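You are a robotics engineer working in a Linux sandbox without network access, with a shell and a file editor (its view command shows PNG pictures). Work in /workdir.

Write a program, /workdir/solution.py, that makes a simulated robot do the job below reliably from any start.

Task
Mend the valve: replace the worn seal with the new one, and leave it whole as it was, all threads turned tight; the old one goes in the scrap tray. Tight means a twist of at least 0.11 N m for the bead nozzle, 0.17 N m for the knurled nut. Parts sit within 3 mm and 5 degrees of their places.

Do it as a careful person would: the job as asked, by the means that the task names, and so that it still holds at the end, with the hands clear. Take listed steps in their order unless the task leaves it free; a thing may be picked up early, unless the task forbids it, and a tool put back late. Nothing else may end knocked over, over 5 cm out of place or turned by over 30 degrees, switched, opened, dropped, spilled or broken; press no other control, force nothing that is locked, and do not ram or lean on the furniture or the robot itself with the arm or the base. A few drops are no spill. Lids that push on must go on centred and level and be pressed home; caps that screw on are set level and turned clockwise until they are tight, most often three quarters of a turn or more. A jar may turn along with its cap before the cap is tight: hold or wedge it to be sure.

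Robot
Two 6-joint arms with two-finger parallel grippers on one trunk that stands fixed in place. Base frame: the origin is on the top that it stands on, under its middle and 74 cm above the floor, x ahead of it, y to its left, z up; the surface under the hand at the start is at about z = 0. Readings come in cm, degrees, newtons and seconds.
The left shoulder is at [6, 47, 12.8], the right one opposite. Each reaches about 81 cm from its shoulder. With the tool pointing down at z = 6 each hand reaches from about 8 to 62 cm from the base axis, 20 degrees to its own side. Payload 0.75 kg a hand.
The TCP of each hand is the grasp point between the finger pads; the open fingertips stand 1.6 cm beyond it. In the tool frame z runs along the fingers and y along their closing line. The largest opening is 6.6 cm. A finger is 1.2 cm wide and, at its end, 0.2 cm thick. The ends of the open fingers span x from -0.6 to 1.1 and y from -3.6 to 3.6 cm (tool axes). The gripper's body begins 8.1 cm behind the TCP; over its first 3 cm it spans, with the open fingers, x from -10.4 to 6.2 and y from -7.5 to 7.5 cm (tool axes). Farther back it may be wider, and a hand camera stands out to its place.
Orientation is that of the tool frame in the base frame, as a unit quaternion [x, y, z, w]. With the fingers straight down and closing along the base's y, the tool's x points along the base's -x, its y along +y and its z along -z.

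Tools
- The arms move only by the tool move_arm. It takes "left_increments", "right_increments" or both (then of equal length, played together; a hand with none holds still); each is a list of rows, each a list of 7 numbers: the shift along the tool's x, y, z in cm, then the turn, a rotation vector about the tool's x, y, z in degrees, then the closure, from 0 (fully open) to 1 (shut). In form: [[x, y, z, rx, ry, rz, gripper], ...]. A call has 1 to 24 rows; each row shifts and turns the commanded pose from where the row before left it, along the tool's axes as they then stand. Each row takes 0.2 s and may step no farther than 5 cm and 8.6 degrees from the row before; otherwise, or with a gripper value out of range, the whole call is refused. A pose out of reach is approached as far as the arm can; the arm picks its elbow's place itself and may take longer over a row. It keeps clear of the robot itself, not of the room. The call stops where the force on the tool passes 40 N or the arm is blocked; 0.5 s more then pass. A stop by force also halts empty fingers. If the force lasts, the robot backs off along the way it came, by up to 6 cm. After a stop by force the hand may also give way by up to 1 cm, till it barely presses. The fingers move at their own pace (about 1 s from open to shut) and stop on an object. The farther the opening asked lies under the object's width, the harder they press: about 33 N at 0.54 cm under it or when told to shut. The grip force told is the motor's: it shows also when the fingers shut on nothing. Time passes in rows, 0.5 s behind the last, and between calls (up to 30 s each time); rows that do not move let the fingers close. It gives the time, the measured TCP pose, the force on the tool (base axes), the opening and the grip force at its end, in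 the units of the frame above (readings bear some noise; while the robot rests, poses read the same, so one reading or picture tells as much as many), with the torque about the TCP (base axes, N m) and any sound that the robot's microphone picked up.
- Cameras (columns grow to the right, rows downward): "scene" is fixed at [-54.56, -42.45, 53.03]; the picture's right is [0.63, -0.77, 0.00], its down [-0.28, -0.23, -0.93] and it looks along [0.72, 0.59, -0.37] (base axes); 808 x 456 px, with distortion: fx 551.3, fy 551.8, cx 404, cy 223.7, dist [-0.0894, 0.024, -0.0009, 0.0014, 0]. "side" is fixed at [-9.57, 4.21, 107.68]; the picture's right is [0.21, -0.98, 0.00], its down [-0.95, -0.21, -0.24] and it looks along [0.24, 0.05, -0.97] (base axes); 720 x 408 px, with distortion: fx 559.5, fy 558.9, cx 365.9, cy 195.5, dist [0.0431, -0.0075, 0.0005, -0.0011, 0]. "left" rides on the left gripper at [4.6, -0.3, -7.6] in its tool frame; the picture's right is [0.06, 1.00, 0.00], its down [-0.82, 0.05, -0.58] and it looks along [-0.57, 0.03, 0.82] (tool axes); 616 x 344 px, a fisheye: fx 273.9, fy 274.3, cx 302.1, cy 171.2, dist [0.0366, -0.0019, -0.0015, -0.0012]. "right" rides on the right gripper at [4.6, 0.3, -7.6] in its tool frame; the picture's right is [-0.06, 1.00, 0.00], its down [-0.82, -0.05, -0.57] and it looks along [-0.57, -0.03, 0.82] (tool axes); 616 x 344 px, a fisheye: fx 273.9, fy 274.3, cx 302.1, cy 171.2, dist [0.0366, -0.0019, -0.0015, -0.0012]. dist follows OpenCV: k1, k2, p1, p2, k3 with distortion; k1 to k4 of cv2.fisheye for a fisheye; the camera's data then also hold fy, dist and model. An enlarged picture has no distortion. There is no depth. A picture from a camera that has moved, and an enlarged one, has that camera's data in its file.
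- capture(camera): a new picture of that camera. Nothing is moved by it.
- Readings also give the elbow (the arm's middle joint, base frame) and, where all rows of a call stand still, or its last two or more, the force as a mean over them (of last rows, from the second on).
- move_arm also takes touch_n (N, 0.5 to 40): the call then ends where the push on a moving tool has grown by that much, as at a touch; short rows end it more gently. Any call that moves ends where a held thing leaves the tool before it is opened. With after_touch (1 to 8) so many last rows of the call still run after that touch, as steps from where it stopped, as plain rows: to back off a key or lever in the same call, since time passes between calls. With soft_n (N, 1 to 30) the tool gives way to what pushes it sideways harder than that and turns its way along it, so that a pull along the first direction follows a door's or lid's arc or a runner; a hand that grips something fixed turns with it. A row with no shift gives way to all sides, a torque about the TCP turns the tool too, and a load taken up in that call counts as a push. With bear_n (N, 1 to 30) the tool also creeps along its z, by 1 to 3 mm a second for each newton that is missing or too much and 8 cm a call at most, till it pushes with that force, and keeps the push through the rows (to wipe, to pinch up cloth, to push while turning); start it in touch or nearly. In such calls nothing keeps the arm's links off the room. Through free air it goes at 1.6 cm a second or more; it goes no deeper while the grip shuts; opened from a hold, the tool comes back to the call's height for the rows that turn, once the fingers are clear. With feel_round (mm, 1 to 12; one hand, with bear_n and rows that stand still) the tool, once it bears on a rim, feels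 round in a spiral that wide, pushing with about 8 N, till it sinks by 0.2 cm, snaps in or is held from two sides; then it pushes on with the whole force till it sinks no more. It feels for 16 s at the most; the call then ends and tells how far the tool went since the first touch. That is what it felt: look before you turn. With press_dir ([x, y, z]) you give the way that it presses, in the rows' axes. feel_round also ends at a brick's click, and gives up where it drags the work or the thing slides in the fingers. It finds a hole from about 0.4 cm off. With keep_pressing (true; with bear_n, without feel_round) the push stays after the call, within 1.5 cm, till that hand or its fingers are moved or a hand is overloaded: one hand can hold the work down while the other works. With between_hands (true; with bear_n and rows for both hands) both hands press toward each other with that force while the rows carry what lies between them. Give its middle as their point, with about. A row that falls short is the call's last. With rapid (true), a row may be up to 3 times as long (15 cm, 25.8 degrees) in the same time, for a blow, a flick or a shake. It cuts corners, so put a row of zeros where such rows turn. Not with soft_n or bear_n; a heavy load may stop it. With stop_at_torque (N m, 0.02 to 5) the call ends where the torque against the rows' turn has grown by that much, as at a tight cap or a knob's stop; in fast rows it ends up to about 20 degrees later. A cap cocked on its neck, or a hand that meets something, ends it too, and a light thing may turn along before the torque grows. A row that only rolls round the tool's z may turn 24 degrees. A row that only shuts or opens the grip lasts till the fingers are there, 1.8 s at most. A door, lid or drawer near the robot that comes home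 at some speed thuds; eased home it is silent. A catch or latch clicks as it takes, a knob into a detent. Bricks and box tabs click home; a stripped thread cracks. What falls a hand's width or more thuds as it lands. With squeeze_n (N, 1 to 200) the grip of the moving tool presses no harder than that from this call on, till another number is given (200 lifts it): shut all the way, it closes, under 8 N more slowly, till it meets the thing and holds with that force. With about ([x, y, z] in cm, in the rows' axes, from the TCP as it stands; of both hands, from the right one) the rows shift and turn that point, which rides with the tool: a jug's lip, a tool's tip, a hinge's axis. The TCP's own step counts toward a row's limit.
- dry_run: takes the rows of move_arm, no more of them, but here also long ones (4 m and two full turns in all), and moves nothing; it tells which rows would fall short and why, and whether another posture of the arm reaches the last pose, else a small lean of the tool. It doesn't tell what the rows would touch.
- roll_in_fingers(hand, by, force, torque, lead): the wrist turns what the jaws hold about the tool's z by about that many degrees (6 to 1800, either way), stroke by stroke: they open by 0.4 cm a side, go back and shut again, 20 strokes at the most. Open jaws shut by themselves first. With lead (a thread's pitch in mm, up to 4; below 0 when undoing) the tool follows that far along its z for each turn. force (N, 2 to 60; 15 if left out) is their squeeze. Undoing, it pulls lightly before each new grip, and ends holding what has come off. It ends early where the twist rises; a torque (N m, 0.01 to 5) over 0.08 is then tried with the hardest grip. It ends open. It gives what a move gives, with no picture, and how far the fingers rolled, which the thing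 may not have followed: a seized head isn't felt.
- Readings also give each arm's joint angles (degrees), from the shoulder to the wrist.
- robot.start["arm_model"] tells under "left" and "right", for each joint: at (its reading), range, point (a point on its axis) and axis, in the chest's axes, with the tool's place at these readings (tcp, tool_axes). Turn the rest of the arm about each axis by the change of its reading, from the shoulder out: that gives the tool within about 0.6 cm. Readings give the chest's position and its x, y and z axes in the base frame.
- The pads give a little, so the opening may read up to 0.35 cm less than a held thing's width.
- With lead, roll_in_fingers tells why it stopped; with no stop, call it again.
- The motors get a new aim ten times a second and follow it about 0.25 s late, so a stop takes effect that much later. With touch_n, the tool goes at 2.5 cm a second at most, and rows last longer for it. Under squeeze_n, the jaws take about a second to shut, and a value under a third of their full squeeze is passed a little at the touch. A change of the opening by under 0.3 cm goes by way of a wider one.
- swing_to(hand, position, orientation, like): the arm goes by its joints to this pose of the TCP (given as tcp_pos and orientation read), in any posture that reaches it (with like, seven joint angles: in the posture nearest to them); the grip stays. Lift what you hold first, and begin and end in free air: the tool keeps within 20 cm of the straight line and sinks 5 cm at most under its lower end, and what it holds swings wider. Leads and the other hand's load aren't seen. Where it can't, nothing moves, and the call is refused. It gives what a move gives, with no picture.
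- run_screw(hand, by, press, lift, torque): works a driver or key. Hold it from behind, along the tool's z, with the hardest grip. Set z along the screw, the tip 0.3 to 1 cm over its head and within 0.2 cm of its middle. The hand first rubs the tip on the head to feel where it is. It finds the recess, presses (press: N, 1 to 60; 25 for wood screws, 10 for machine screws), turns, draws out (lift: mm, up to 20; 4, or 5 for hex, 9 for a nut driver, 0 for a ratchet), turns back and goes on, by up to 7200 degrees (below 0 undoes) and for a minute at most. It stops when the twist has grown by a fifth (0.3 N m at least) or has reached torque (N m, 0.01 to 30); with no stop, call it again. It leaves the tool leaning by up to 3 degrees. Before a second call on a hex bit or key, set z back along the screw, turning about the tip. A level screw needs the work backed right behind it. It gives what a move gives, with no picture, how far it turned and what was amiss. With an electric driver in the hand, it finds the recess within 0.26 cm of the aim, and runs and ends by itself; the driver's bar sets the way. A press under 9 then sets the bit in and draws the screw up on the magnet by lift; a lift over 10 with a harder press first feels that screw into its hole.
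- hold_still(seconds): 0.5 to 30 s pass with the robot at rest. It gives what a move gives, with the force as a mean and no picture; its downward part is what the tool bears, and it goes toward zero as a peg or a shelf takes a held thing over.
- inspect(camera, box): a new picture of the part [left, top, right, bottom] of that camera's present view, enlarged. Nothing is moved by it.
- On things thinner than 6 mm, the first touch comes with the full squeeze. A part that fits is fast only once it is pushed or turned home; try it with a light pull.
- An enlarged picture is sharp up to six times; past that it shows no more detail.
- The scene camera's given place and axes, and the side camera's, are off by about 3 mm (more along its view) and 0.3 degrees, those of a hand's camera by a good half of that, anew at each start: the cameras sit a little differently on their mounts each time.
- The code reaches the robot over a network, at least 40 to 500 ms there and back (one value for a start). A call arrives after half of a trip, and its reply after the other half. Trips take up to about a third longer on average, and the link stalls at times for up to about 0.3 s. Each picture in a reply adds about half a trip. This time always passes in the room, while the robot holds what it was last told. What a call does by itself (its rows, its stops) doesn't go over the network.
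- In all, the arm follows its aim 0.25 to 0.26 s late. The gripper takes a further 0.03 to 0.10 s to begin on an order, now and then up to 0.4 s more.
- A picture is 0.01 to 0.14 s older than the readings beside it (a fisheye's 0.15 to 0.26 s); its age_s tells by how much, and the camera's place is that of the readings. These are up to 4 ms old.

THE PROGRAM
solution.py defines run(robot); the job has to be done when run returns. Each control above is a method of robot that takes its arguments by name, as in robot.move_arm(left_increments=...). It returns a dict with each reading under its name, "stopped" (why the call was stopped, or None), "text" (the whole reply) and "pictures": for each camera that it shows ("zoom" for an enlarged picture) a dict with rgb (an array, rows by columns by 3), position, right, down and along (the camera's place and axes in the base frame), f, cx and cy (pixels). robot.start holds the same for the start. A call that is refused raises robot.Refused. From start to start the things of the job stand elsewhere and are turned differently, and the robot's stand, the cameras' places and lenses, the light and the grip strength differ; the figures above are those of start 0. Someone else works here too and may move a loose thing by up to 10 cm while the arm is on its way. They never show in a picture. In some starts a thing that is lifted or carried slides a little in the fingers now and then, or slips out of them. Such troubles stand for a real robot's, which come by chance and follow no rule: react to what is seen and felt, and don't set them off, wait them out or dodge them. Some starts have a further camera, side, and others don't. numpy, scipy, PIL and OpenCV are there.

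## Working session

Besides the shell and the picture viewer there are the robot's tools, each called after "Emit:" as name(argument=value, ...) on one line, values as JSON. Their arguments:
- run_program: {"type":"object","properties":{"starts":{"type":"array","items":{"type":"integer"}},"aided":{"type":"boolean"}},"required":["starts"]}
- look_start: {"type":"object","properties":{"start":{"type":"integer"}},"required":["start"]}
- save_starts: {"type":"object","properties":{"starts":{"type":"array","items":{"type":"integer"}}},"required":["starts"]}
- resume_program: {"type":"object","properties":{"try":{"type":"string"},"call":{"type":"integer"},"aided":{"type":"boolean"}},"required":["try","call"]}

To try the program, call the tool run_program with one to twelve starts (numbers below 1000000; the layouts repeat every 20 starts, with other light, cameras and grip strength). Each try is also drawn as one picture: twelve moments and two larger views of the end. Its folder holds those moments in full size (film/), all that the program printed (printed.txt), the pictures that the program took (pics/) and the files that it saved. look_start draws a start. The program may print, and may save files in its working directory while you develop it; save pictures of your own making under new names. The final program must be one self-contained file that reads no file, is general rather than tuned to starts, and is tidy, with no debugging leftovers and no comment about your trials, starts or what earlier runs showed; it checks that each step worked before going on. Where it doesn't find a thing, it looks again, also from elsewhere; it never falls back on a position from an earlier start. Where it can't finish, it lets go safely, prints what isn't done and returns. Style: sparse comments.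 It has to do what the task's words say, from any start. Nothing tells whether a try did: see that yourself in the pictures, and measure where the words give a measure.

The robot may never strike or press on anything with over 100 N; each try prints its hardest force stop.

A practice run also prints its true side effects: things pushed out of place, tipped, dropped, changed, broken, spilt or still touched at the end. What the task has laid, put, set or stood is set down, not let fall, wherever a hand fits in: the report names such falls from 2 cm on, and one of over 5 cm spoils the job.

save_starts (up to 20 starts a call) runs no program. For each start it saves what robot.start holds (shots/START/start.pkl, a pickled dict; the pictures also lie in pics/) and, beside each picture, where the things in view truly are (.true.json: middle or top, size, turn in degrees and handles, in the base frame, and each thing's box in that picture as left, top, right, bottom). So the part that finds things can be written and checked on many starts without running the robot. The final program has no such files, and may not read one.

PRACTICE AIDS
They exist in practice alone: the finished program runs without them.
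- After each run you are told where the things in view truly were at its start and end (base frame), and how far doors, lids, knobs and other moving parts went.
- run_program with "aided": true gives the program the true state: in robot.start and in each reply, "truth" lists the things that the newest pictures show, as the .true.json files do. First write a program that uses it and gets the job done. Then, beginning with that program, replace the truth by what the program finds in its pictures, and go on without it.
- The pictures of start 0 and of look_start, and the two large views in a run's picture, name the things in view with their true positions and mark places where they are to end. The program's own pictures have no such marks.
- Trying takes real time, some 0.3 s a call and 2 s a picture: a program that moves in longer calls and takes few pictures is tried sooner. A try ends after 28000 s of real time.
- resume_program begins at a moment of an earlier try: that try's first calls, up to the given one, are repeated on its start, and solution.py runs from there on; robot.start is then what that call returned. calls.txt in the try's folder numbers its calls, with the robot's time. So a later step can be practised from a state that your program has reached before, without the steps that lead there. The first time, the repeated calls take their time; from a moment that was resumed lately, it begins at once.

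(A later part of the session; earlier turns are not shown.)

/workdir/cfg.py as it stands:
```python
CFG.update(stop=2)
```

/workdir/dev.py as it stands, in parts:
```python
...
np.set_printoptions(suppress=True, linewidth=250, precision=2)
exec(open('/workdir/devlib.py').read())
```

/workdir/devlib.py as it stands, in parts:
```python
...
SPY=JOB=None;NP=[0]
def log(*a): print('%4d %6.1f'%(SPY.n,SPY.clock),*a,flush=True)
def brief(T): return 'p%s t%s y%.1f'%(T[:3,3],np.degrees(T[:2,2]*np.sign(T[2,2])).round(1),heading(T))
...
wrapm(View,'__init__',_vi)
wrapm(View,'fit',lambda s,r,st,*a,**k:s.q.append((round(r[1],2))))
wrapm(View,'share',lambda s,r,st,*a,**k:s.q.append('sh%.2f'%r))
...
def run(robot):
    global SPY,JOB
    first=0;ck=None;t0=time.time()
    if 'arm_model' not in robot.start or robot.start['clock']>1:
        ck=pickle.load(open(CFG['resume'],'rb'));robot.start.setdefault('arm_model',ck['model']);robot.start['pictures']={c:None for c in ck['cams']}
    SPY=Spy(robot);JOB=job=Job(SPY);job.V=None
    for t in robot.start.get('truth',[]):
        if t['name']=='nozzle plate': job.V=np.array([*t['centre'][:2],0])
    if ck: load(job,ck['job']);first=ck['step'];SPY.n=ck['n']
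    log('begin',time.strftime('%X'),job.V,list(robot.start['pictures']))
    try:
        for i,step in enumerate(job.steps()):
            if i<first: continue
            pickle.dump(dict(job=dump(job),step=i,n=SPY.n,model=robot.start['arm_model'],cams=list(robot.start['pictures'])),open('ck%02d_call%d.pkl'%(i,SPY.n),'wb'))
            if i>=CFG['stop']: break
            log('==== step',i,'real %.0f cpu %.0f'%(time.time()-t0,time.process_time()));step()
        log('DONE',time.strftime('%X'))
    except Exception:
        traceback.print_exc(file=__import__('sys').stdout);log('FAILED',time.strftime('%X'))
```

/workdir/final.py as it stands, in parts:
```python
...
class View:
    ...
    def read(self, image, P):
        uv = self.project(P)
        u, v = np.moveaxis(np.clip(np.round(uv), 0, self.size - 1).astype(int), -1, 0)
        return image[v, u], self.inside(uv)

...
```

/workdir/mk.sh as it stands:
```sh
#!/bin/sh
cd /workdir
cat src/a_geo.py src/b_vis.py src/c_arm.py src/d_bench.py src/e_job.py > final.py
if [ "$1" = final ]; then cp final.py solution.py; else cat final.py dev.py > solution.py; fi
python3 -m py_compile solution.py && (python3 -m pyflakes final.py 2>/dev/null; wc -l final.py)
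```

Emit:
run_program(starts=[9,6,0], aided=true)

```text
start 9: the program ran to its end; ended at 46 s after 28 calls; force stops 0; side effects: none; picture: runs/023_start9/film.png
truly, at the start (base frame, cm): seal middle [22.3, -23.8, 1.0], turned 19.0 degrees; valve housing middle [25.2, -5.0, 8.6], turned -90.0 degrees; nozzle plate middle [26.0, -5.0, 11.6], turned -90.0 degrees; bead nozzle middle [26.0, -5.0, 14.5], turned -90.0 degrees; knurled nut middle [26.0, -0.4, 13.0], turned -90.0 degrees; knurled nut middle [26.0, -9.6, 13.0], turned -90.0 degrees; scrap tray top [17.5, 28.0, 0.4], turned -90.0 degrees; leaflet middle [46.2, -10.1, 13.3], turned -97.0 degrees; scrap tray middle [17.5, 28.0, 1.3], turned -90.0 degrees
truly, at the end (base frame, cm): seal middle [22.3, -23.8, 1.0], turned 19.0 degrees; valve housing middle [25.2, -5.0, 8.6], turned -90.0 degrees; nozzle plate middle [26.0, -5.0, 11.6], turned -90.0 degrees; bead nozzle middle [26.0, -5.0, 14.5], turned -90.0 degrees; knurled nut middle [26.0, -0.4, 13.0], turned -90.0 degrees; knurled nut middle [26.0, -9.6, 13.0], turned -90.0 degrees; scrap tray top [17.5, 28.0, 0.4], turned -90.0 degrees; leaflet middle [46.2, -10.1, 13.3], turned -97.0 degrees; scrap tray middle [17.5, 28.0, 1.3], turned -90.0 degrees
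   0    0.0 begin 18:03:32 [26. -5.  0.] ['scene', 'right', 'left', 'side']
   0    0.0 ==== step 0 real 0 cpu 1
   2    0.0 >> rest left
   3    5.7 travel left p[ 1.39 49.32 30.  ] t[-0.  0.] y-0.1 miss [ 0.23  0.04  0.45  0.23  0.46 -0.11] calls 1
   4    6.7   grip None p[  1.79 -15.54  32.06] t[0.5 0.5] y0.2 load [-0.1   0.02] F [-0.1, 0.5, -0.1] Mz 0.01 w 6.59 0.0
   5    9.2 travel right p[-4.7  0.  29. ] t[-0. -0.] y-0.0 miss [-0.06 -0.07  0.49 -0.34  0.    0.13] calls 1
   7   10.5 sight right True [np.float64(0.79)] corr [-1.78 -0.51  0.1   0.25  3.56 -4.34] left [-0.    0.01  0.01 -0.    1.28 -0.48]
  11   17.8 leaflet [20.59 -5.09] -6.5 [([20.2, -5.1, 13.3], -7.0, 0)]
  12   22.6 travel right p[-2.06 -2.45 24.  ] t[-0. -0.] y50.0 miss [ 0.1   0.26 -0.2  -1.34  0.03 -0.4 ] calls 1
  14   23.9 sight right True [np.float64(0.8)] corr [-0.03  0.51  0.15  0.86  1.58 -0.87] left [-0.01  0.    0.01 -0.    0.    0.05]
  15   28.9 travel right p[ 2.05 -2.05 23.  ] t[ 0. -0.] y135.0 miss [-0.12  0.05  0.51 -0.11 -0.04 -0.4 ] calls 1
  17   30.2 sight right True [np.float64(0.8)] corr [ 0.06 -0.02 -0.04  0.22 -0.15  0.08] left [ 0.01 -0.   -0.03  0.06 -0.02  0.05]
  18   34.2 travel right p[-0.  -2.6 22. ] t[-0. -0.] y90.0 miss [ 0.28  0.17 -0.29 -1.24  0.31  0.34] calls 1
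  20   35.5 sight right True [np.float64(0.8)] corr [-0.04 -0.05  0.   -0.04  0.1   0.02] left [-0.02 -0.03  0.   -0.03  0.07  0.02]
  20   35.5 calib right [ 1.48  0.01  0.71 -3.63 -1.78 -3.64 -0.1  -0.01  0.   -0.03  0.02  0.01 -0.42  0.02 -0.39] [26.28 -5.3 ]
  20   35.5 ==== step 1 real 60 cpu 15
  20   35.5 >> search new seal
  22   35.5 hints new seal [array([ -3.62, -18.95])]
  23   40.9 travel right p[ -3.62 -22.45  16.  ] t[-0. -0.] y90.0 miss [ 0.07  0.17  0.35 -0.37  0.07 -0.01] calls 1
  25   42.2 hints new seal [array([ -3.61, -19.2 ])]
  26   44.1 travel right p[ -3.61 -21.5   12.  ] t[-0. -0.] y90.0 miss [ 0.02 -0.03  0.78  0.34 -0.43 -0.1 ] calls 1
  28   45.4 spot new seal True [np.float64(0.78), 'sh0.97'] p[ -3.67 -18.78  -0.26] t[-0.1 -0. ] y0.0 exp [ -3.61 -19.2    0.  ] TRUE [([-3.7, -18.8, 1.0], 109.0, 0)]
  28   45.4 DONE 18:04:48

start 6: the program ran to its end; ended at 49 s after 28 calls; force stops 0; side effects: none; picture: runs/023_start6/film.png
truly, at the start (base frame, cm): seal middle [17.8, 7.3, 1.0], turned 51.0 degrees; valve housing middle [30.2, 5.0, 8.6], turned -90.0 degrees; nozzle plate middle [31.0, 5.0, 11.6], turned -90.0 degrees; bead nozzle middle [31.0, 5.0, 14.5], turned -90.0 degrees; knurled nut middle [31.0, 9.6, 13.0], turned -90.0 degrees; knurled nut middle [31.0, 0.4, 13.0], turned -90.0 degrees; scrap tray top [22.5, 38.0, 0.4], turned -90.0 degrees; leaflet middle [52.3, 16.4, 13.3], turned -96.0 degrees; scrap tray middle [22.5, 38.0, 1.3], turned -90.0 degrees
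truly, at the end (base frame, cm): seal middle [17.8, 7.3, 1.0], turned 51.0 degrees; valve housing middle [30.2, 5.0, 8.6], turned -90.0 degrees; nozzle plate middle [31.0, 5.0, 11.6], turned -90.0 degrees; bead nozzle middle [31.0, 5.0, 14.5], turned -90.0 degrees; knurled nut middle [31.0, 9.6, 13.0], turned -90.0 degrees; knurled nut middle [31.0, 0.4, 13.0], turned -90.0 degrees; scrap tray top [22.5, 38.0, 0.4], turned -90.0 degrees; scrap tray middle [22.5, 38.0, 1.3], turned -90.0 degrees; leaflet middle [52.3, 16.4, 13.3], turned -96.0 degrees
   0    0.0 begin 18:03:32 [31.  5.  0.] ['scene', 'right', 'left', 'side']
   0    0.0 ==== step 0 real 0 cpu 1
   2    0.0 >> rest right
   3    5.8 travel right p[ -3.61 -49.52  30.  ] t[-0.  0.] y-0.1 miss [ 0.13 -0.02  0.54 -0.23  0.34 -0.11] calls 1
   4    6.9   grip None p[-3.72 16.53 31.98] t[ 0.5 -0.7] y-0.3 load [0.1  0.03] F [0.3, -1.0, 0.1] Mz 0.01 w 6.61 0.0
   5    9.5 travel left p[-4.7  0.  29. ] t[-0. -0.] y-0.0 miss [ 0.12 -0.02  0.5   0.34  0.11 -0.26] calls 1
   7   11.0 sight left True [np.float64(0.77)] corr [-0.35  0.92 -0.36  2.56  1.33 -0.33] left [ 0.   -0.    0.    0.02  0.01  0.  ]
  11   18.6 leaflet [19.85 11.28] 0.5000000000000004 [([21.3, 11.4, 13.3], -6.0, 0)]
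  12   24.0 travel left p[-2.06  2.45 24.  ] t[-0.  0.] y-50.0 miss [ 0.01 -0.33 -0.24  1.03  0.42 -0.04] calls 1
  14   25.4 sight left True [np.float64(0.78)] corr [-0.19  0.08  0.05  0.07  0.07 -0.03] left [-0.01  0.    0.02  0.02 -0.01 -0.01]
  15   30.8 travel left p[ 2.05  2.05 23.  ] t[0. 0.] y-135.0 miss [-0.1  -0.18  0.55  0.19 -0.12  0.09] calls 1
  17   32.2 sight left True [np.float64(0.78)] corr [ 0.02 -0.12  0.05 -0.22 -0.27 -0.03] left [ 0.01 -0.01  0.03 -0.04 -0.09 -0.02]
  18   36.5 travel left p[-0.   2.6 22. ] t[-0.  0.] y-90.0 miss [ 0.27 -0.15 -0.27  1.06  0.74 -0.39] calls 1
  20   37.9 sight left True [np.float64(0.78)] corr [-0.04  0.    0.01  0.05  0.11 -0.05] left [-0.02 -0.    0.01  0.03  0.08 -0.04]
  20   37.9 calib left [ 0.48 -0.17 -0.14 -0.07 -2.49  1.02  0.16 -0.02 -0.03 -0.08 -0.02 -0.05  0.08 -0.63  0.23] [31.56  4.9 ]
  20   37.9 ==== step 1 real 61 cpu 15
  20   37.9 >> search new seal
  22   37.9 hints new seal [array([-13.16,   2.95])]
  23   43.2 travel left p[-13.16   6.45  16.  ] t[-0.  0.] y-90.0 miss [ 0.28 -0.07  0.01  1.03  0.03 -0.  ] calls 1
  25   44.7 hints new seal [array([-13.16,   2.7 ])]
  26   46.9 travel left p[-13.16   5.    12.  ] t[-0.  0.] y-90.0 miss [ 0.25 -0.02  0.91 -0.2  -0.33 -0.01] calls 1
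  28   48.4 spot new seal True [np.float64(0.77), 'sh0.97'] p[-13.16   2.39  -0.12] t[-0.2  0. ] y-0.0 exp [-13.16   2.7    0.  ] TRUE [([-13.2, 2.3, 1.0], 141.0, 0)]
  28   48.4 DONE 18:04:49

start 0: the program ran to its end; ended at 42 s after 28 calls; force stops 0; side effects: none; picture: runs/023_start0/film.png
truly, at the start (base frame, cm): seal middle [17.2, -24.7, 1.0], turned -110.0 degrees; valve housing middle [15.2, 0.0, 8.6], turned -90.0 degrees; nozzle plate middle [16.0, 0.0, 11.6], turned -90.0 degrees; bead nozzle middle [16.0, 0.0, 14.5], turned -90.0 degrees; knurled nut middle [16.0, 4.6, 13.0], turned -90.0 degrees; knurled nut middle [16.0, -4.6, 13.0], turned -90.0 degrees; scrap tray top [7.5, 33.0, 0.4], turned -90.0 degrees; leaflet middle [45.8, 0.5, 13.3], turned -100.0 degrees; scrap tray middle [7.5, 33.0, 1.3], turned -90.0 degrees
truly, at the end (base frame, cm): seal middle [17.2, -24.7, 1.0], turned -110.0 degrees; valve housing middle [15.2, 0.0, 8.6], turned -90.0 degrees; nozzle plate middle [16.0, 0.0, 11.6], turned -90.0 degrees; bead nozzle middle [16.0, 0.0, 14.5], turned -90.0 degrees; knurled nut middle [16.0, 4.6, 13.0], turned -90.0 degrees; knurled nut middle [16.0, -4.6, 13.0], turned -90.0 degrees; scrap tray top [7.5, 33.0, 0.4], turned -90.0 degrees; scrap tray middle [7.5, 33.0, 1.3], turned -90.0 degrees; leaflet middle [45.8, 0.5, 13.3], turned -100.0 degrees
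   0    0.0 begin 18:03:33 [16.  0.  0.] ['scene', 'right', 'left', 'side']
   0    0.0 ==== step 0 real 0 cpu 1
   2    0.0 >> rest left
   3    6.9 travel left p[11.75 44.   30.  ] t[-0.  0.] y-0.2 miss [ 0.08  0.06  0.33 -0.69  0.46  0.34] calls 1
   4    7.7   grip None p[10.94 -9.23 31.96] t[0.3 0.8] y0.0 load [-0.9  -0.05] F [-0.3, -0.8, -0.9] Mz 0.0 w 6.61 0.0
   5   10.1 travel right p[-5.09 -2.61 29.  ] t[-0. -0.] y8.0 miss [-0.28 -0.11  0.44 -0.33 -0.25  0.06] calls 1
   7   11.2 sight right True [np.float64(0.73)] corr [-0.92 -0.11 -0.04  0.18  1.8   0.56] left [ 0.   -0.   -0.    0.    0.01  0.  ]
  11   17.0 leaflet [29.5   1.32] -10.0 [([29.8, 0.5, 13.3], -10.0, 0)]
  12   20.8 travel right p[-2.06 -2.45 24.  ] t[-0. -0.] y50.0 miss [-0.01  0.29 -0.34 -0.9  -0.12 -0.33] calls 1
  14   21.9 sight right True [np.float64(0.75)] corr [-0.12 -0.01  0.05 -0.04 -0.07  0.12] left [-0.01 -0.    0.02 -0.01 -0.04  0.05]
  15   26.3 travel right p[ 2.05 -2.05 23.  ] t[ 0. -0.] y135.0 miss [-0.28 -0.13  0.55 -0.29 -0.23 -0.11] calls 1
  17   27.5 sight right True [np.float64(0.77)] corr [-0.07  0.01 -0.    0.15 -0.28  0.09] left [-0.01 -0.    0.    0.03 -0.07  0.06]
  18   31.4 travel right p[-0.  -2.6 22. ] t[-0. -0.] y90.0 miss [ 0.17  0.16  0.01 -0.83 -0.12  0.29] calls 1
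  20   32.5 sight right True [np.float64(0.76)] corr [ 0.02 -0.01  0.04 -0.02  0.09  0.07] left [ 0.01 -0.01  0.03 -0.02  0.06  0.06]
  20   32.5 calib right [ 0.39  0.41 -0.28 -1.83 -0.06  0.43 -0.13 -0.07 -0.08 -0.1   0.03  0.04 -0.11 -0.22 -0.07] [16.3  -0.26]
  20   32.5 ==== step 1 real 56 cpu 14
  20   32.5 >> search new seal
  22   32.5 hints new seal [array([ -1.01, -24.54])]
  23   37.6 travel right p[ -1.01 -28.04  16.  ] t[-0. -0.] y90.0 miss [ 0.12  0.01  0.57 -0.15 -0.03  0.01] calls 1
  25   38.8 hints new seal [array([  1.02, -24.94])]
  26   40.4 travel right p[  1.02 -27.24  12.  ] t[-0. -0.] y90.0 miss [ 0.15  0.04  0.8   0.75 -0.38  0.29] calls 1
  28   41.6 spot new seal True [np.float64(0.71), 'sh0.97'] p[  1.04 -24.62  -0.17] t[-0.4  0.2] y-0.0 exp [  1.02 -24.94   0.  ] TRUE [([1.2, -24.7, 1.0], -20.0, 0)]
  28   41.6 DONE 18:04:44
```

```bash
cd /workdir && python3 - <<'E'
s=open('devlib.py').read()
s=s.replace("def log(*a): print('%4d %6.1f'%(SPY.n,SPY.clock),*a,flush=True)","LOG=open('log.txt','w')\ndef log(*a): print('%4d %6.1f'%(SPY.n,SPY.clock),*a,flush=True,file=LOG)")
s=s.replace("s.q.append((round(r[1],2)))","s.q.append(round(float(r[1]),2))")
s=s.replace("log('DONE',time.strftime('%X'))","log('DONE',time.strftime('%X'));print('done, real %.0f'%(time.time()-t0))")
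s=s.replace("""    except Exception:
        traceback.print_exc(file=__import__('sys').stdout);""","""    except Exception as e:
        print('step',i,repr(e),'real %.0f'%(time.time()-t0));traceback.print_exc(file=LOG);""")
open('devlib.py','w').write(s)
E
echo "" > cfg.py; ./mk.sh
```

```text
1265 final.py
```

Emit:
run_program(starts=[9,6,0,10,15,4], aided=true)

```text
start 9: the program ran to its end; ended at 586 s after 347 calls; force stops 0; side effects: av seal old is still touched; picture: runs/024_start9/film.png
truly, at the start (base frame, cm): seal middle [22.3, -23.8, 1.0], turned 19.0 degrees; valve housing middle [25.2, -5.0, 8.6], turned -90.0 degrees; nozzle plate middle [26.0, -5.0, 11.6], turned -90.0 degrees; bead nozzle middle [26.0, -5.0, 14.5], turned -90.0 degrees; knurled nut middle [26.0, -0.4, 13.0], turned -90.0 degrees; knurled nut middle [26.0, -9.6, 13.0], turned -90.0 degrees; scrap tray top [17.5, 28.0, 0.4], turned -90.0 degrees; leaflet middle [46.2, -10.1, 13.3], turned -97.0 degrees; scrap tray middle [17.5, 28.0, 1.3], turned -90.0 degrees
truly, at the end (base frame, cm): seal middle [22.3, -23.8, 1.0], turned 19.0 degrees; valve housing middle [13.4, 8.4, 1.6], turned -90.0 degrees; needle seat middle [12.7, -5.3, 1.2], turned -106.0 degrees; nozzle plate middle [9.9, -24.8, 1.4], turned -90.0 degrees; bead nozzle middle [9.9, -24.8, 4.3], turned -90.0 degrees; knurled nut middle [12.8, -12.8, 1.0], turned -74.0 degrees; knurled nut middle [17.3, -18.6, 1.0], turned -66.0 degrees; worn seal middle [26.1, -5.1, 14.8], turned -93.0 degrees; scrap tray top [17.5, 28.0, 0.4], turned -90.0 degrees; leaflet middle [46.2, -10.1, 13.3], turned -97.0 degrees; scrap tray middle [17.5, 28.0, 1.3], turned -90.0 degrees
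step 7 Trouble('there is no room for the worn seal') real 1109

start 6: the program ran to its end; ended at 645 s after 346 calls; force stops 0; side effects: av seal old is still touched; picture: runs/024_start6/film.png
truly, at the start (base frame, cm): seal middle [17.8, 7.3, 1.0], turned 51.0 degrees; valve housing middle [30.2, 5.0, 8.6], turned -90.0 degrees; nozzle plate middle [31.0, 5.0, 11.6], turned -90.0 degrees; bead nozzle middle [31.0, 5.0, 14.5], turned -90.0 degrees; knurled nut middle [31.0, 9.6, 13.0], turned -90.0 degrees; knurled nut middle [31.0, 0.4, 13.0], turned -90.0 degrees; scrap tray top [22.5, 38.0, 0.4], turned -90.0 degrees; leaflet middle [52.3, 16.4, 13.3], turned -96.0 degrees; scrap tray middle [22.5, 38.0, 1.3], turned -90.0 degrees
truly, at the end (base frame, cm): seal middle [17.8, 7.3, 1.0], turned 51.0 degrees; valve housing middle [7.7, 17.0, 1.6], turned -90.0 degrees; needle seat middle [17.5, 21.5, 1.2], turned -89.0 degrees; nozzle plate middle [26.5, 24.6, 1.4], turned -90.0 degrees; bead nozzle middle [26.5, 24.6, 4.3], turned -90.0 degrees; knurled nut middle [19.0, 14.0, 1.0], turned -178.0 degrees; knurled nut middle [22.0, -8.7, 1.0], turned -64.0 degrees; worn seal middle [31.0, 5.0, 8.0], turned -77.0 degrees; scrap tray top [22.5, 38.0, 0.4], turned -90.0 degrees; leaflet middle [52.3, 16.4, 13.3], turned -96.0 degrees; scrap tray middle [22.5, 38.0, 1.3], turned -90.0 degrees
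step 7 Trouble('the fingers missed the worn seal') real 967

start 0: the program ran to its end; ended at 355 s after 201 calls; force stops 0; side effects: av nozzle is still touched; picture: runs/024_start0/film.png
truly, at the start (base frame, cm): seal middle [17.2, -24.7, 1.0], turned -110.0 degrees; valve housing middle [15.2, 0.0, 8.6], turned -90.0 degrees; nozzle plate middle [16.0, 0.0, 11.6], turned -90.0 degrees; bead nozzle middle [16.0, 0.0, 14.5], turned -90.0 degrees; knurled nut middle [16.0, 4.6, 13.0], turned -90.0 degrees; knurled nut middle [16.0, -4.6, 13.0], turned -90.0 degrees; scrap tray top [7.5, 33.0, 0.4], turned -90.0 degrees; leaflet middle [45.8, 0.5, 13.3], turned -100.0 degrees; scrap tray middle [7.5, 33.0, 1.3], turned -90.0 degrees
truly, at the end (base frame, cm): seal middle [17.2, -24.7, 1.0], turned -110.0 degrees; valve housing middle [15.2, 0.0, 8.6], turned -90.0 degrees; nozzle plate middle [15.9, 0.0, 11.6], turned -90.0 degrees; bead nozzle middle [15.9, 0.0, 14.5], turned -90.0 degrees; knurled nut middle [14.6, -18.1, 1.0], turned -107.0 degrees; knurled nut middle [8.5, -15.2, 1.0], turned -26.0 degrees; scrap tray top [7.5, 33.0, 0.4], turned -90.0 degrees; leaflet middle [45.8, 0.5, 13.3], turned -100.0 degrees; scrap tray middle [7.5, 33.0, 1.3], turned -90.0 degrees
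step 4 Slipped('the nozzle plate slipped out of the fingers') real 539

start 10: the program ran to its end; ended at 571 s after 329 calls; force stops 0; side effects: av seal old is still touched; picture: runs/024_start10/film.png
truly, at the start (base frame, cm): seal middle [12.2, -14.3, 1.0], turned -102.0 degrees; valve housing middle [35.2, -5.0, 8.6], turned -90.0 degrees; nozzle plate middle [36.0, -5.0, 11.6], turned -90.0 degrees; bead nozzle middle [36.0, -5.0, 14.5], turned -90.0 degrees; knurled nut middle [36.0, -0.4, 13.0], turned -90.0 degrees; knurled nut middle [36.0, -9.6, 13.0], turned -90.0 degrees; scrap tray top [27.5, 28.0, 0.4], turned -90.0 degrees; scrap tray middle [27.5, 28.0, 1.3], turned -90.0 degrees
truly, at the end (base frame, cm): seal middle [12.2, -14.3, 1.0], turned -102.0 degrees; valve housing middle [47.0, -15.3, 1.6], turned -90.0 degrees; needle seat middle [34.3, -24.5, 1.2], turned -93.0 degrees; nozzle plate middle [22.3, -2.0, 1.4], turned -90.0 degrees; bead nozzle middle [22.3, -2.0, 4.3], turned -90.0 degrees; knurled nut middle [28.2, -20.1, 1.0], turned -77.0 degrees; knurled nut middle [23.8, -14.2, 1.0], turned -88.0 degrees; worn seal middle [36.0, -5.0, 8.0], turned -96.0 degrees; scrap tray top [27.5, 28.0, 0.4], turned -90.0 degrees; leaflet middle [67.0, -1.2, 13.3], turned -85.0 degrees; scrap tray middle [27.5, 28.0, 1.3], turned -90.0 degrees
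step 7 Trouble('the fingers missed the worn seal') real 879

start 15: the program ran to its end; ended at 542 s after 351 calls; force stops 0; side effects: av seal old is still touched; picture: runs/024_start15/film.png
truly, at the start (base frame, cm): seal middle [13.6, -0.4, 1.0], turned -177.0 degrees; valve housing middle [30.2, 0.0, 8.6], turned -90.0 degrees; nozzle plate middle [31.0, 0.0, 11.6], turned -90.0 degrees; bead nozzle middle [31.0, 0.0, 14.5], turned -90.0 degrees; knurled nut middle [31.0, 4.6, 13.0], turned -90.0 degrees; knurled nut middle [31.0, -4.6, 13.0], turned -90.0 degrees; scrap tray top [22.5, 33.0, 0.4], turned -90.0 degrees; scrap tray middle [22.5, 33.0, 1.3], turned -90.0 degrees; leaflet middle [55.5, 2.9, 13.3], turned -90.0 degrees
truly, at the end (base frame, cm): seal middle [13.6, -0.4, 1.0], turned -177.0 degrees; valve housing middle [13.8, -19.8, 1.6], turned -90.0 degrees; needle seat middle [17.6, -7.7, 1.2], turned -90.0 degrees; nozzle plate middle [29.5, -19.5, 1.4], turned -90.0 degrees; bead nozzle middle [29.5, -19.5, 4.3], turned -90.0 degrees; knurled nut middle [19.3, 7.4, 1.0], turned -130.0 degrees; knurled nut middle [22.0, -13.9, 1.0], turned -50.0 degrees; worn seal middle [31.0, 0.0, 8.0], turned -91.0 degrees; scrap tray top [22.5, 33.0, 0.4], turned -90.0 degrees; leaflet middle [55.5, 2.9, 13.3], turned -90.0 degrees; scrap tray middle [22.5, 33.0, 1.3], turned -90.0 degrees
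step 7 Trouble('the fingers missed the worn seal') real 825

start 4: the program ran to its end; ended at 753 s after 477 calls; force stops 0; side effects: none; picture: runs/024_start4/film.png
truly, at the start (base frame, cm): seal middle [32.2, -15.2, 1.0], turned 131.0 degrees; valve housing middle [25.2, 5.0, 8.6], turned -90.0 degrees; nozzle plate middle [26.0, 5.0, 11.6], turned -90.0 degrees; bead nozzle middle [26.0, 5.0, 14.5], turned -90.0 degrees; knurled nut middle [26.0, 9.6, 13.0], turned -90.0 degrees; knurled nut middle [26.0, 0.4, 13.0], turned -90.0 degrees; scrap tray top [17.5, 38.0, 0.4], turned -90.0 degrees; scrap tray middle [17.5, 38.0, 1.3], turned -90.0 degrees; leaflet middle [55.5, -2.3, 13.3], turned -78.0 degrees
truly, at the end (base frame, cm): seal middle [26.0, 5.0, 8.0], turned 173.0 degrees; valve housing middle [8.7, 24.3, 1.6], turned -90.0 degrees; needle seat middle [12.4, 12.4, 1.2], turned -120.0 degrees; nozzle plate middle [24.5, 24.3, 1.4], turned -90.0 degrees; bead nozzle middle [24.5, 24.3, 4.3], turned -90.0 degrees; knurled nut middle [17.0, 18.4, 1.0], turned -148.0 degrees; knurled nut middle [23.1, -13.0, 1.0], turned -98.0 degrees; worn seal middle [13.9, 4.9, 1.0], turned -90.0 degrees; scrap tray top [17.5, 38.0, 0.4], turned -90.0 degrees; leaflet middle [55.5, -2.3, 13.3], turned -78.0 degrees; scrap tray middle [17.5, 38.0, 1.3], turned -90.0 degrees
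step 8 Trouble('the new seal is not where it was put') real 1124
```

```bash
cd /workdir; grep -v "   roll\|   adv" runs/024_start6/log.txt | sed -n '22,400p' | cut -c1-220
```

```text
  28   47.7 spot new seal True [0.77, 'sh0.97'] p[-13.15   2.58  -0.14] t[-0.2  0.1] y-0.0 exp [-13.1    2.87   0.  ] TRUE [([-13.2, 2.3, 1.0], 141.0, 0)]
  28   47.7 ==== step 2 real 96 cpu 16
  28   47.7 >> rest left
  29   53.6 travel left p[-2.92 39.79 30.  ] t[-0. -0.] y1.2 miss [-0.27  0.13  0.29 -0.36  0.27 -0.1 ] calls 1
  30   54.9   grip None p[ -0.91 -48.52  30.44] t[0.2 0.2] y1.4 load [0.4  0.01] F [0.8, -0.3, 0.4] Mz 0.05 w 6.59 0.0
  31   59.4 travel right p[-7.19 -9.82 29.  ] t[-0. -0.] y32.0 miss [ 0.14 -0.15 -0.24 -0.84 -0.37 -0.48] calls 1
  33   61.0 sight right True [0.76] corr [-0.12  0.84 -0.42  0.78  2.87  1.7 ] left [ 0.   -0.    0.   -0.01  0.02  0.01]
  34   68.4 travel right p[-2.93 -6.58 24.  ] t[-0. -0.] y66.0 miss [ 0.08 -0.16 -0.02 -1.2  -0.24 -0.47] calls 1
  36   69.8 sight right True [0.78] corr [-0.22  0.25  0.18  0.01  0.14  0.11] left [-0.02  0.    0.02  0.02  0.02  0.09]
  37   74.2 travel right p[-1.47 -8.16 23.  ] t[ 0. -0.] y111.0 miss [ 0.17  0.36 -1.03 -2.1   0.29 -0.45] calls 1
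  39   75.7 sight right True [0.77] corr [ 0.08  0.12  0.04  0.09 -0.04  0.09] left [ 0.01  0.01  0.02  0.01 -0.01  0.06]
  40   79.9 travel right p[-2.41 -6.12 22.  ] t[-0. -0.] y74.0 miss [ 0.26 -0.11 -0.01 -0.88  0.01  0.02] calls 1
  42   81.3 sight right True [0.78] corr [-0.03 -0.01 -0.01 -0.02  0.06  0.02] left [-0.01 -0.01 -0.   -0.01  0.05  0.02]
  42   81.3 calib right [ 0.99  0.51 -0.94 -3.34  0.14  0.86 -0.06 -0.05 -0.09  0.11  0.04  0.04  1.26  0.48  0.69] [31.4  4.9]
  42   81.3 >> unscrew knurled nut
  43   84.8   grip None p[-2.15 -6.2  21.96] t[-0.2  0.9] y74.0 load [-2.2   0.01] F [-2.1, -4.7, -2.2] Mz -0.01 w 3.7 0.0
  46   89.9 travel right p[ 0.  -4.6 18.6] t[-0. -0.] y42.0 miss [ 0.03  0.09 -0.24 -0.21  0.27 -0.18] calls 3
  48   91.3 sight right True [0.75] corr [-0.05  0.02 -0.   -0.02  0.12 -0.03] left [-0.02 -0.    0.   -0.01  0.09 -0.02]
  53  100.5   lower True p[ 0.02 -4.76 14.29] t[-0.   0.1] y41.9 load [-2.8  -0.21] F [2.1, 5.0, 0.0] Mz 0.01 w 3.7 0.2
  94  202.3   grip None p[ 0.   -4.57 14.7 ] t[-0.1 -0.2] y41.8 load [-3.2 -0.1] F [0.4, -1.1, -0.4] Mz 0.01 w 2.32 32.8
  97  207.3   lift True p[-0.03 -4.59 14.53] t[-0.   0.1] y0.1 load [-2.9  -0.12] F [-3.1, -8.3, -3.3] Mz 0.0 w 2.32 33.2
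  97  207.3 >> put  
 100  216.8 travel right p[ -9.02 -13.48   6.1 ] t[ 0.2 -0.1] y135.0 miss [ 0.22 -0.07  0.08 -0.42 -0.4  -0.09] calls 3
 102  218.2 measure knurled nut [0.79, 0.79] slid [-0.14 -0.01  0.12 -0.24 -0.53  0.  ] g [-0.12 -0.01  2.22] tilt 0.3 p[ -8.76 -13.51   3.94] t[-0.   0.3] y93.2 TRUE [([0.0, 4.6, 13.0], 0.0, 0), ([-8.8, -13.6, 5.0], 26.
 106  224.8   lower True p[ -8.95 -13.42   0.82] t[ 0.  -0.2] y93.2 load [ 0.6  -0.06] F [0.4, 0.2, 1.4] Mz -0.03 w 2.32 32.8
 110  230.2   lower False p[ -9.03 -13.55  -0.14] t[-0.1  0. ] y93.2 load [9.1  0.04] F [-1.9, -3.0, 10.5] Mz 0.05 w 2.32 33.4
 111  232.1   grip None p[ -8.97 -13.53   1.89] t[-0.4  0. ] y134.9 load [-0.5   0.03] F [0.5, 0.1, 0.9] Mz 0.02 w 3.75 0.0
 115  237.5   lift True p[ -8.96 -13.47   7.28] t[-0.4 -0.1] y134.9 load [-3.6  -0.06] F [1.2, 1.6, -2.7] Mz -0.02 w 3.75 0.1
 117  238.9 spot knurled nut True [0.76, 'sh0.79'] p[ -8.87 -13.6   -0.12] t[-0.   0.3] y93.2 exp [ -9.03 -13.55   0.  ] TRUE [([0.0, 4.6, 13.0], 0.0, 0), ([-9.0, -13.7, 1.0], 26.0, 0)]
 117  238.9 ==== step 3 real 369 cpu 32
 117  238.9 >> rest right
 118  244.9 travel right p[ -2.9  -48.88  30.  ] t[-0. -0.] y0.7 miss [-0.22  0.08  0.39 -0.33  0.55  0.39] calls 1
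 118  244.9 >> unscrew knurled nut
 119  246.6   grip None p[-3.11 39.93 30.49] t[0.  0.6] y1.2 load [-1.1   0.04] F [0.6, 1.0, -1.1] Mz -0.01 w 3.68 0.1
 122  253.8 travel left p[ 0.   4.6 18.6] t[0. 0.] y-138.0 miss [ 0.02 -0.11  0.27 -0.07 -0.15 -0.24] calls 3
 124  255.2 sight left True [0.77] corr [ 0.08  0.06 -0.03 -0.03 -0.11  0.02] left [ 0.03  0.01 -0.02 -0.03 -0.09  0.02]
 129  264.2   lower True p[ 0.18  4.63 14.48] t[-0.1 -0. ] y-138.0 load [ 0.2  -0.05] F [0.9, -0.4, 2.0] Mz -0.01 w 3.68 0.1
 166  362.4   grip None p[ 0.    4.62 14.59] t[-0.1  0.2] y-137.9 load [-0.3  -0.01] F [-0.9, 1.3, 1.5] Mz -0.01 w 2.33 32.5
 172  371.2   lift True p[-0.    4.59 14.73] t[ 0.3 -0.5] y-0.1 load [-4.7  -0.03] F [-0.3, 1.0, -3.2] Mz -0.03 w 2.33 32.8
 172  371.2 >> put  
 175  377.6 travel left p[-12.     9.02   5.99] t[-0.2  0.1] y-105.0 miss [ 0.09 -0.09  0.18 -0.1  -0.24  0.05] calls 3
 177  379.1 measure knurled nut [0.75, 0.75] slid [-0.1  -0.01  0.16  0.08 -0.03  0.  ] g [-0.11 -0.02  2.15] tilt -0.1 p[-11.9    8.88   3.98] t[-0.2  0.1] y33.0 TRUE [([-12.0, 8.9, 5.2], -88.0, 0), ([-9.0, -13.7, 1.0],
 180  384.8   lower True p[-11.99   8.9    0.96] t[-0.   0.1] y32.8 load [-0.9  -0.02] F [0.1, -0.2, 0.7] Mz -0.02 w 2.33 32.8
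 184  390.2   lower False p[-11.97   8.95  -0.2 ] t[-0.   0.1] y32.8 load [6.   0.02] F [-0.2, -0.1, 6.7] Mz -0.01 w 2.33 32.5
 185  392.8   grip None p[-11.97   9.04   1.95] t[-0.3  0.3] y-105.0 load [-0.9   0.04] F [-0.2, -1.9, -0.2] Mz -0.03 w 3.74 0.0
 188  397.6   lift True p[-11.98   9.17   6.78] t[-0.1 -0.2] y-105.1 load [-2.7  -0.24] F [0.5, -0.3, -2.9] Mz 0.03 w 3.74 0.1
 190  399.0 spot knurled nut True [0.73, 'sh0.75'] p[-11.96   9.07  -0.12] t[0.1 0. ] y32.8 exp [-11.97   8.95   0.  ] TRUE [([-12.0, 9.0, 1.0], -88.0, 0), ([-9.0, -13.7, 1.0], 26.0, 0)]
 190  399.0 ==== step 4 real 602 cpu 37
 190  399.0 >> pull_off nozzle plate
 191  401.3   grip None p[-11.96   9.09   6.97] t[-0.2 -0. ] y-105.0 load [-1.5  -0.09] F [0.8, -2.2, -1.7] Mz 0.02 w 5.25 0.1
 195  408.6 travel left p[ 0.   -0.25 17.3 ] t[-0.  0.] y-90.0 miss [ 0.   -0.05 -0.23  0.28  0.21 -0.15] calls 4
 197  410.0 sight left True [0.78] corr [-0.02  0.    0.02  0.01  0.05  0.02] left [-0.01  0.    0.01  0.01  0.04  0.02]
 204  421.7   lower True p[ 0.01 -0.21 12.17] t[-0.3  0.4] y-90.0 load [ 0.4  -0.03] F [0.5, -0.7, 2.0] Mz 0.03 w 5.25 0.1
 205  423.4   grip None p[ 0.03 -0.2  12.08] t[-0.2  0.3] y-90.0 load [-0.7  -0.46] F [-2.5, 5.2, 0.9] Mz 0.05 w 3.94 32.6
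 205  423.4 >> withdraw
 207  424.9 measure nozzle plate [0.78, 0.78] slid [-0.06 -0.02 -0.01  0.39 -0.05 -0.1 ] g [ 0.15 -0.03  1.88] tilt -0.2 p[-0.01 -0.02 10.23] t[ 0.2 -0. ] y0.0 TRUE [([0.0, 0.0, 11.6], 0.0, 0)]
 217  440.5   lift True p[ 0.05  0.02 15.27] t[-0.2  0.1] y0.1 load [-5.9   0.24] F [0.3, -1.0, -5.0] Mz 0.01 w 3.94 33.1
 217  440.5 >> put  
 220  447.7 travel left p[-4.49 19.36  5.88] t[-0.6  0.3] y-90.1 miss [-0.03 -0.08  0.19 -0.19  0.11  0.26] calls 3
 222  449.2 measure nozzle plate [0.78, 0.78] slid [-0.01  0.    0.01 -0.05 -0.15  0.06] g [ 0.13 -0.03  1.89] tilt -0.1 p[-4.52 19.47  4.11] t[-0.   0.3] y0.1 TRUE [([-4.6, 19.5, 5.5], 0.0, 0)]
 226  457.1   lower True p[-4.45 19.52  0.86] t[-0.1  0. ] y0.0 load [-0.1   0.03] F [0.7, -0.8, -1.2] Mz 0.04 w 3.94 32.7
 229  461.2   lower False p[-4.43 19.47 -0.08] t[-0. -0.] y0.0 load [ 5.6  -0.41] F [-1.9, 2.6, 4.4] Mz -0.02 w 3.94 32.8
 230  463.0   grip None p[-4.43 19.33  1.8 ] t[-0.5  0.1] y-90.0 load [0.8  0.05] F [1.3, -1.2, -0.4] Mz 0.0 w 5.26 0.0
 233  467.6   lift True p[-4.63 19.31  7.  ] t[-0.2 -0.1] y-90.4 load [-3.   -0.21] F [-0.3, 0.0, -3.4] Mz -0.05 w 5.26 0.0
 235  469.1 spot nozzle plate True [0.79, 'sh0.90'] p[-4.43 19.51 -0.08] t[-0.1  0.1] y-0.0 exp [-4.43 19.47  0.  ] TRUE [([-4.5, 19.6, 1.4], 0.0, 0)]
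 235  469.1 ==== step 5 real 715 cpu 44
 235  469.1 >> pull_off needle seat
 236  471.7   grip None p[-4.61 19.29  7.09] t[-0.2 -0.1] y-90.5 load [-1.2  -0.23] F [0.3, -0.3, -1.6] Mz 0.03 w 3.23 0.0
 239  477.2 travel left p[ 0.   -0.25 17.3 ] t[-0.  0.] y-90.0 miss [ 0.   -0.06  0.18  0.27  0.05  0.16] calls 3
 241  478.7 sight left True [0.78] corr [-0.03 -0.03  0.03  0.01  0.03 -0.05] left [-0.02 -0.02  0.02  0.01  0.03 -0.04]
 248  490.3   lower True p[-0.03 -0.26 11.98] t[-0.3  0.5] y-90.1 load [7.7  0.26] F [0.5, -1.1, 5.5] Mz 0.0 w 3.24 0.2
 249  492.2   grip None p[-0.1 -0.3 12. ] t[-0.2  0.5] y-90.1 load [7.8  0.19] F [-0.3, -0.4, 5.6] Mz 0.02 w 1.89 32.6
 249  492.2 >> withdraw
 251  493.7 measure needle seat [0.76, 0.67] slid [-0.08 -0.01  0.   -0.37 -1.12 -0.  ] g [ 0.21 -0.    3.  ] tilt 0.7 p[-0.08 -0.1   8.99] t[-0.5  1.1] y-0.0 TRUE [([-0.1, 0.0, 10.2], 0.0, 0)]
 260  508.2   lift True p[ 0.19 -0.06 13.86] t[-0.  -0.2] y0.2 load [-8.5  -0.26] F [-0.2, 1.1, -3.1] Mz 0.0 w 1.89 33.4
 260  508.2 >> put  
 263  514.6 travel left p[-13.49  16.26   7.  ] t[ 0.2 -0.7] y-90.0 miss [ 0.15  0.02  0.21 -0.05 -0.19  0.08] calls 3
 265  516.0 measure needle seat [0.73, 0.62] slid [-0.02 -0.    0.05  0.07  0.66  0.  ] g [ 0.21 -0.01  3.05] tilt 0.0 p[-13.31  16.55   4.11] t[-0.2 -0.5] y0.2 TRUE [([-13.4, 16.6, 5.4], 1.0, 1)]
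 269  523.5   lower True p[-13.52  16.42   0.85] t[ 0.  -0.1] y0.1 load [ 0.1  -0.01] F [-0.3, -0.8, 0.9] Mz 0.0 w 1.89 32.7
 273  529.1   lower False p[-13.52  16.44  -0.15] t[0.  0.4] y0.5 load [11.6 -0. ] F [-0.5, 2.0, 12.5] Mz 0.05 w 1.89 33.2
 274  530.5   grip None p[-13.55  16.3    2.59] t[ 0.2 -0. ] y-89.7 load [ 0.9  -0.02] F [-0.3, -0.4, 1.8] Mz -0.02 w 3.31 0.1
 277  535.0   lift True p[-13.52  16.42   7.81] t[ 0.4 -0.7] y-89.7 load [-4.9  -0.23] F [0.6, -0.6, -3.1] Mz -0.02 w 3.31 0.0
 279  536.3 spot needle seat True [0.77, 'sh0.72'] p[-13.51  16.49  -0.14] t[0.2 0.2] y0.5 exp [-13.52  16.44   0.  ] TRUE [([-13.5, 16.5, 1.2], 1.0, 0)]
 279  536.3 ==== step 6 real 816 cpu 49
 279  536.3 >> pull_off valve housing
 280  538.9   grip None p[-13.53  16.35   7.92] t[ 0.3 -0.4] y-89.7 load [-4.7  -0.15] F [0.0, -0.2, -2.9] Mz -0.01 w 5.28 0.1
 283  545.0 travel left p[ 0.   -0.25 17.3 ] t[-0.  0.] y-90.0 miss [-0.02  0.    0.22  0.43  0.05 -0.07] calls 3
 285  546.4 sight left True [0.78] corr [-0.02  0.    0.02  0.03  0.02 -0.05] left [-0.02  0.    0.01  0.02  0.02 -0.04]
 295  562.9   lower True p[-0.01 -0.21  9.3 ] t[0.  0.1] y-90.1 load [2.8  0.02] F [1.7, -1.3, 1.5] Mz 0.01 w 5.28 0.1
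 296  564.5   grip None p[-0.02 -0.15  9.09] t[0.  0.1] y-90.1 load [5.   0.07] F [0.6, -0.8, 3.7] Mz -0.02 w 3.98 33.1
 296  564.5 >> withdraw
 298  565.9 measure valve housing [0.7, 0.7] slid [-0.06 -0.01 -0.02  0.44 -0.2   0.25] g [ 0.09 -0.02  2.07] tilt 0.1 p[ 0.   -0.03  7.03] t[0.3 0.2] y-0.2 TRUE [([-0.8, 0.0, 8.6], 0.0, 0)]
 311  586.0   lift True p[ 0.11 -0.01 14.8 ] t[-0.2  0.5] y0.1 load [-8.8  -0.16] F [-2.1, 2.3, -4.6] Mz 0.02 w 3.98 33.2
 311  586.0 >> put  
 314  593.9 travel left p[-22.49  11.91   6.07] t[-0.4 -0.1] y-89.9 miss [ 0.18 -0.    0.23 -0.13 -0.29  0.38] calls 3
 316  595.2 measure valve housing [0.75, 0.75] slid [-0.01  0.    0.04 -0.47 -0.62 -0.18] g [ 0.06 -0.01  2.11] tilt 0.8 p[-22.29  12.04   4.17] t[-0.9  0.6] y0.5 TRUE [([-23.1, 12.0, 5.8], 0.0, 1)]
 320  603.0   lower True p[-22.57  12.01   0.87] t[ 0.  -0.1] y0.0 load [0.1  0.02] F [-0.1, -0.2, -1.3] Mz -0.03 w 3.98 33.1
 324  608.6   lower False p[-22.46  11.93  -0.05] t[-0.   0.3] y0.2 load [ 9.2  -0.07] F [0.3, 2.1, 7.9] Mz 0.01 w 3.98 33.0
 325  610.8   grip None p[-22.47  11.86   2.06] t[ 0.1 -0.5] y-90.0 load [ 0.8  -0.25] F [-1.3, 1.8, -0.5] Mz -0.03 w 5.25 0.1
 328  615.5   lift True p[-22.49  11.94   7.02] t[ 0.2 -1.1] y-89.9 load [-1.7   0.04] F [0.3, 0.3, -2.2] Mz 0.02 w 5.25 0.1
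 330  617.0 spot valve housing True [0.82, 'sh0.90'] p[-22.47  11.98  -0.08] t[-0.3  0.4] y-0.0 exp [-22.46  11.93   0.  ] TRUE [([-23.3, 12.0, 1.6], 0.0, 0)]
 330  617.0 ==== step 7 real 938 cpu 57
 330  617.0 >> pull_off worn seal
 331  620.1   grip None p[-22.44  11.75   7.23] t[ 0.  -0.4] y-89.8 load [-0.9   0.26] F [-0.3, -2.4, -1.4] Mz -0.05 w 3.18 0.1
 334  626.1 travel left p[ 0.   -0.25 17.3 ] t[-0.  0.] y-90.0 miss [ 0.03 -0.14 -0.14 -0.07 -0.1   0.18] calls 3
 336  627.6 sight left True [0.76] corr [ 0.    0.    0.   -0.01  0.04 -0.01] left [ 0.    0.    0.   -0.01  0.03 -0.01]
 345  642.9   lower True p[-0.06 -0.31  9.31] t[-0.2 -0. ] y-90.3 load [0.6  0.05] F [0.2, -1.2, 2.5] Mz -0.01 w 3.18 0.1
 346  644.5   grip None p[-0.05 -0.27  9.23] t[0.  0.1] y-90.1 load [-1.6  -0.18] F [-0.8, 1.2, 0.3] Mz 0.0 w 2.43 33.1
Traceback (most recent call last):
  File "<string>", line 91, in run
  File "solution.py", line 1240, in off
    (self.unscrew if part in self.nuts else self.pull_off)(part)
    ~~~~~~~~~~~~~~~~~~~~~~~~~~~~~~~~~~~~~~~~~~~~~~~~~~~~~~^^^^^^
  File "<string>", line 31, in g
  File "solution.py", line 1078, in pull_off
    self.shut_on(part)
    ~~~~~~~~~~~~^^^^^^
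  File "solution.py", line 992, in shut_on
    raise Trouble(f'the fingers missed the {part.name}')
<run_path>.Trouble: the fingers missed the worn seal
 346  644.5 FAILED 18:21:53
```

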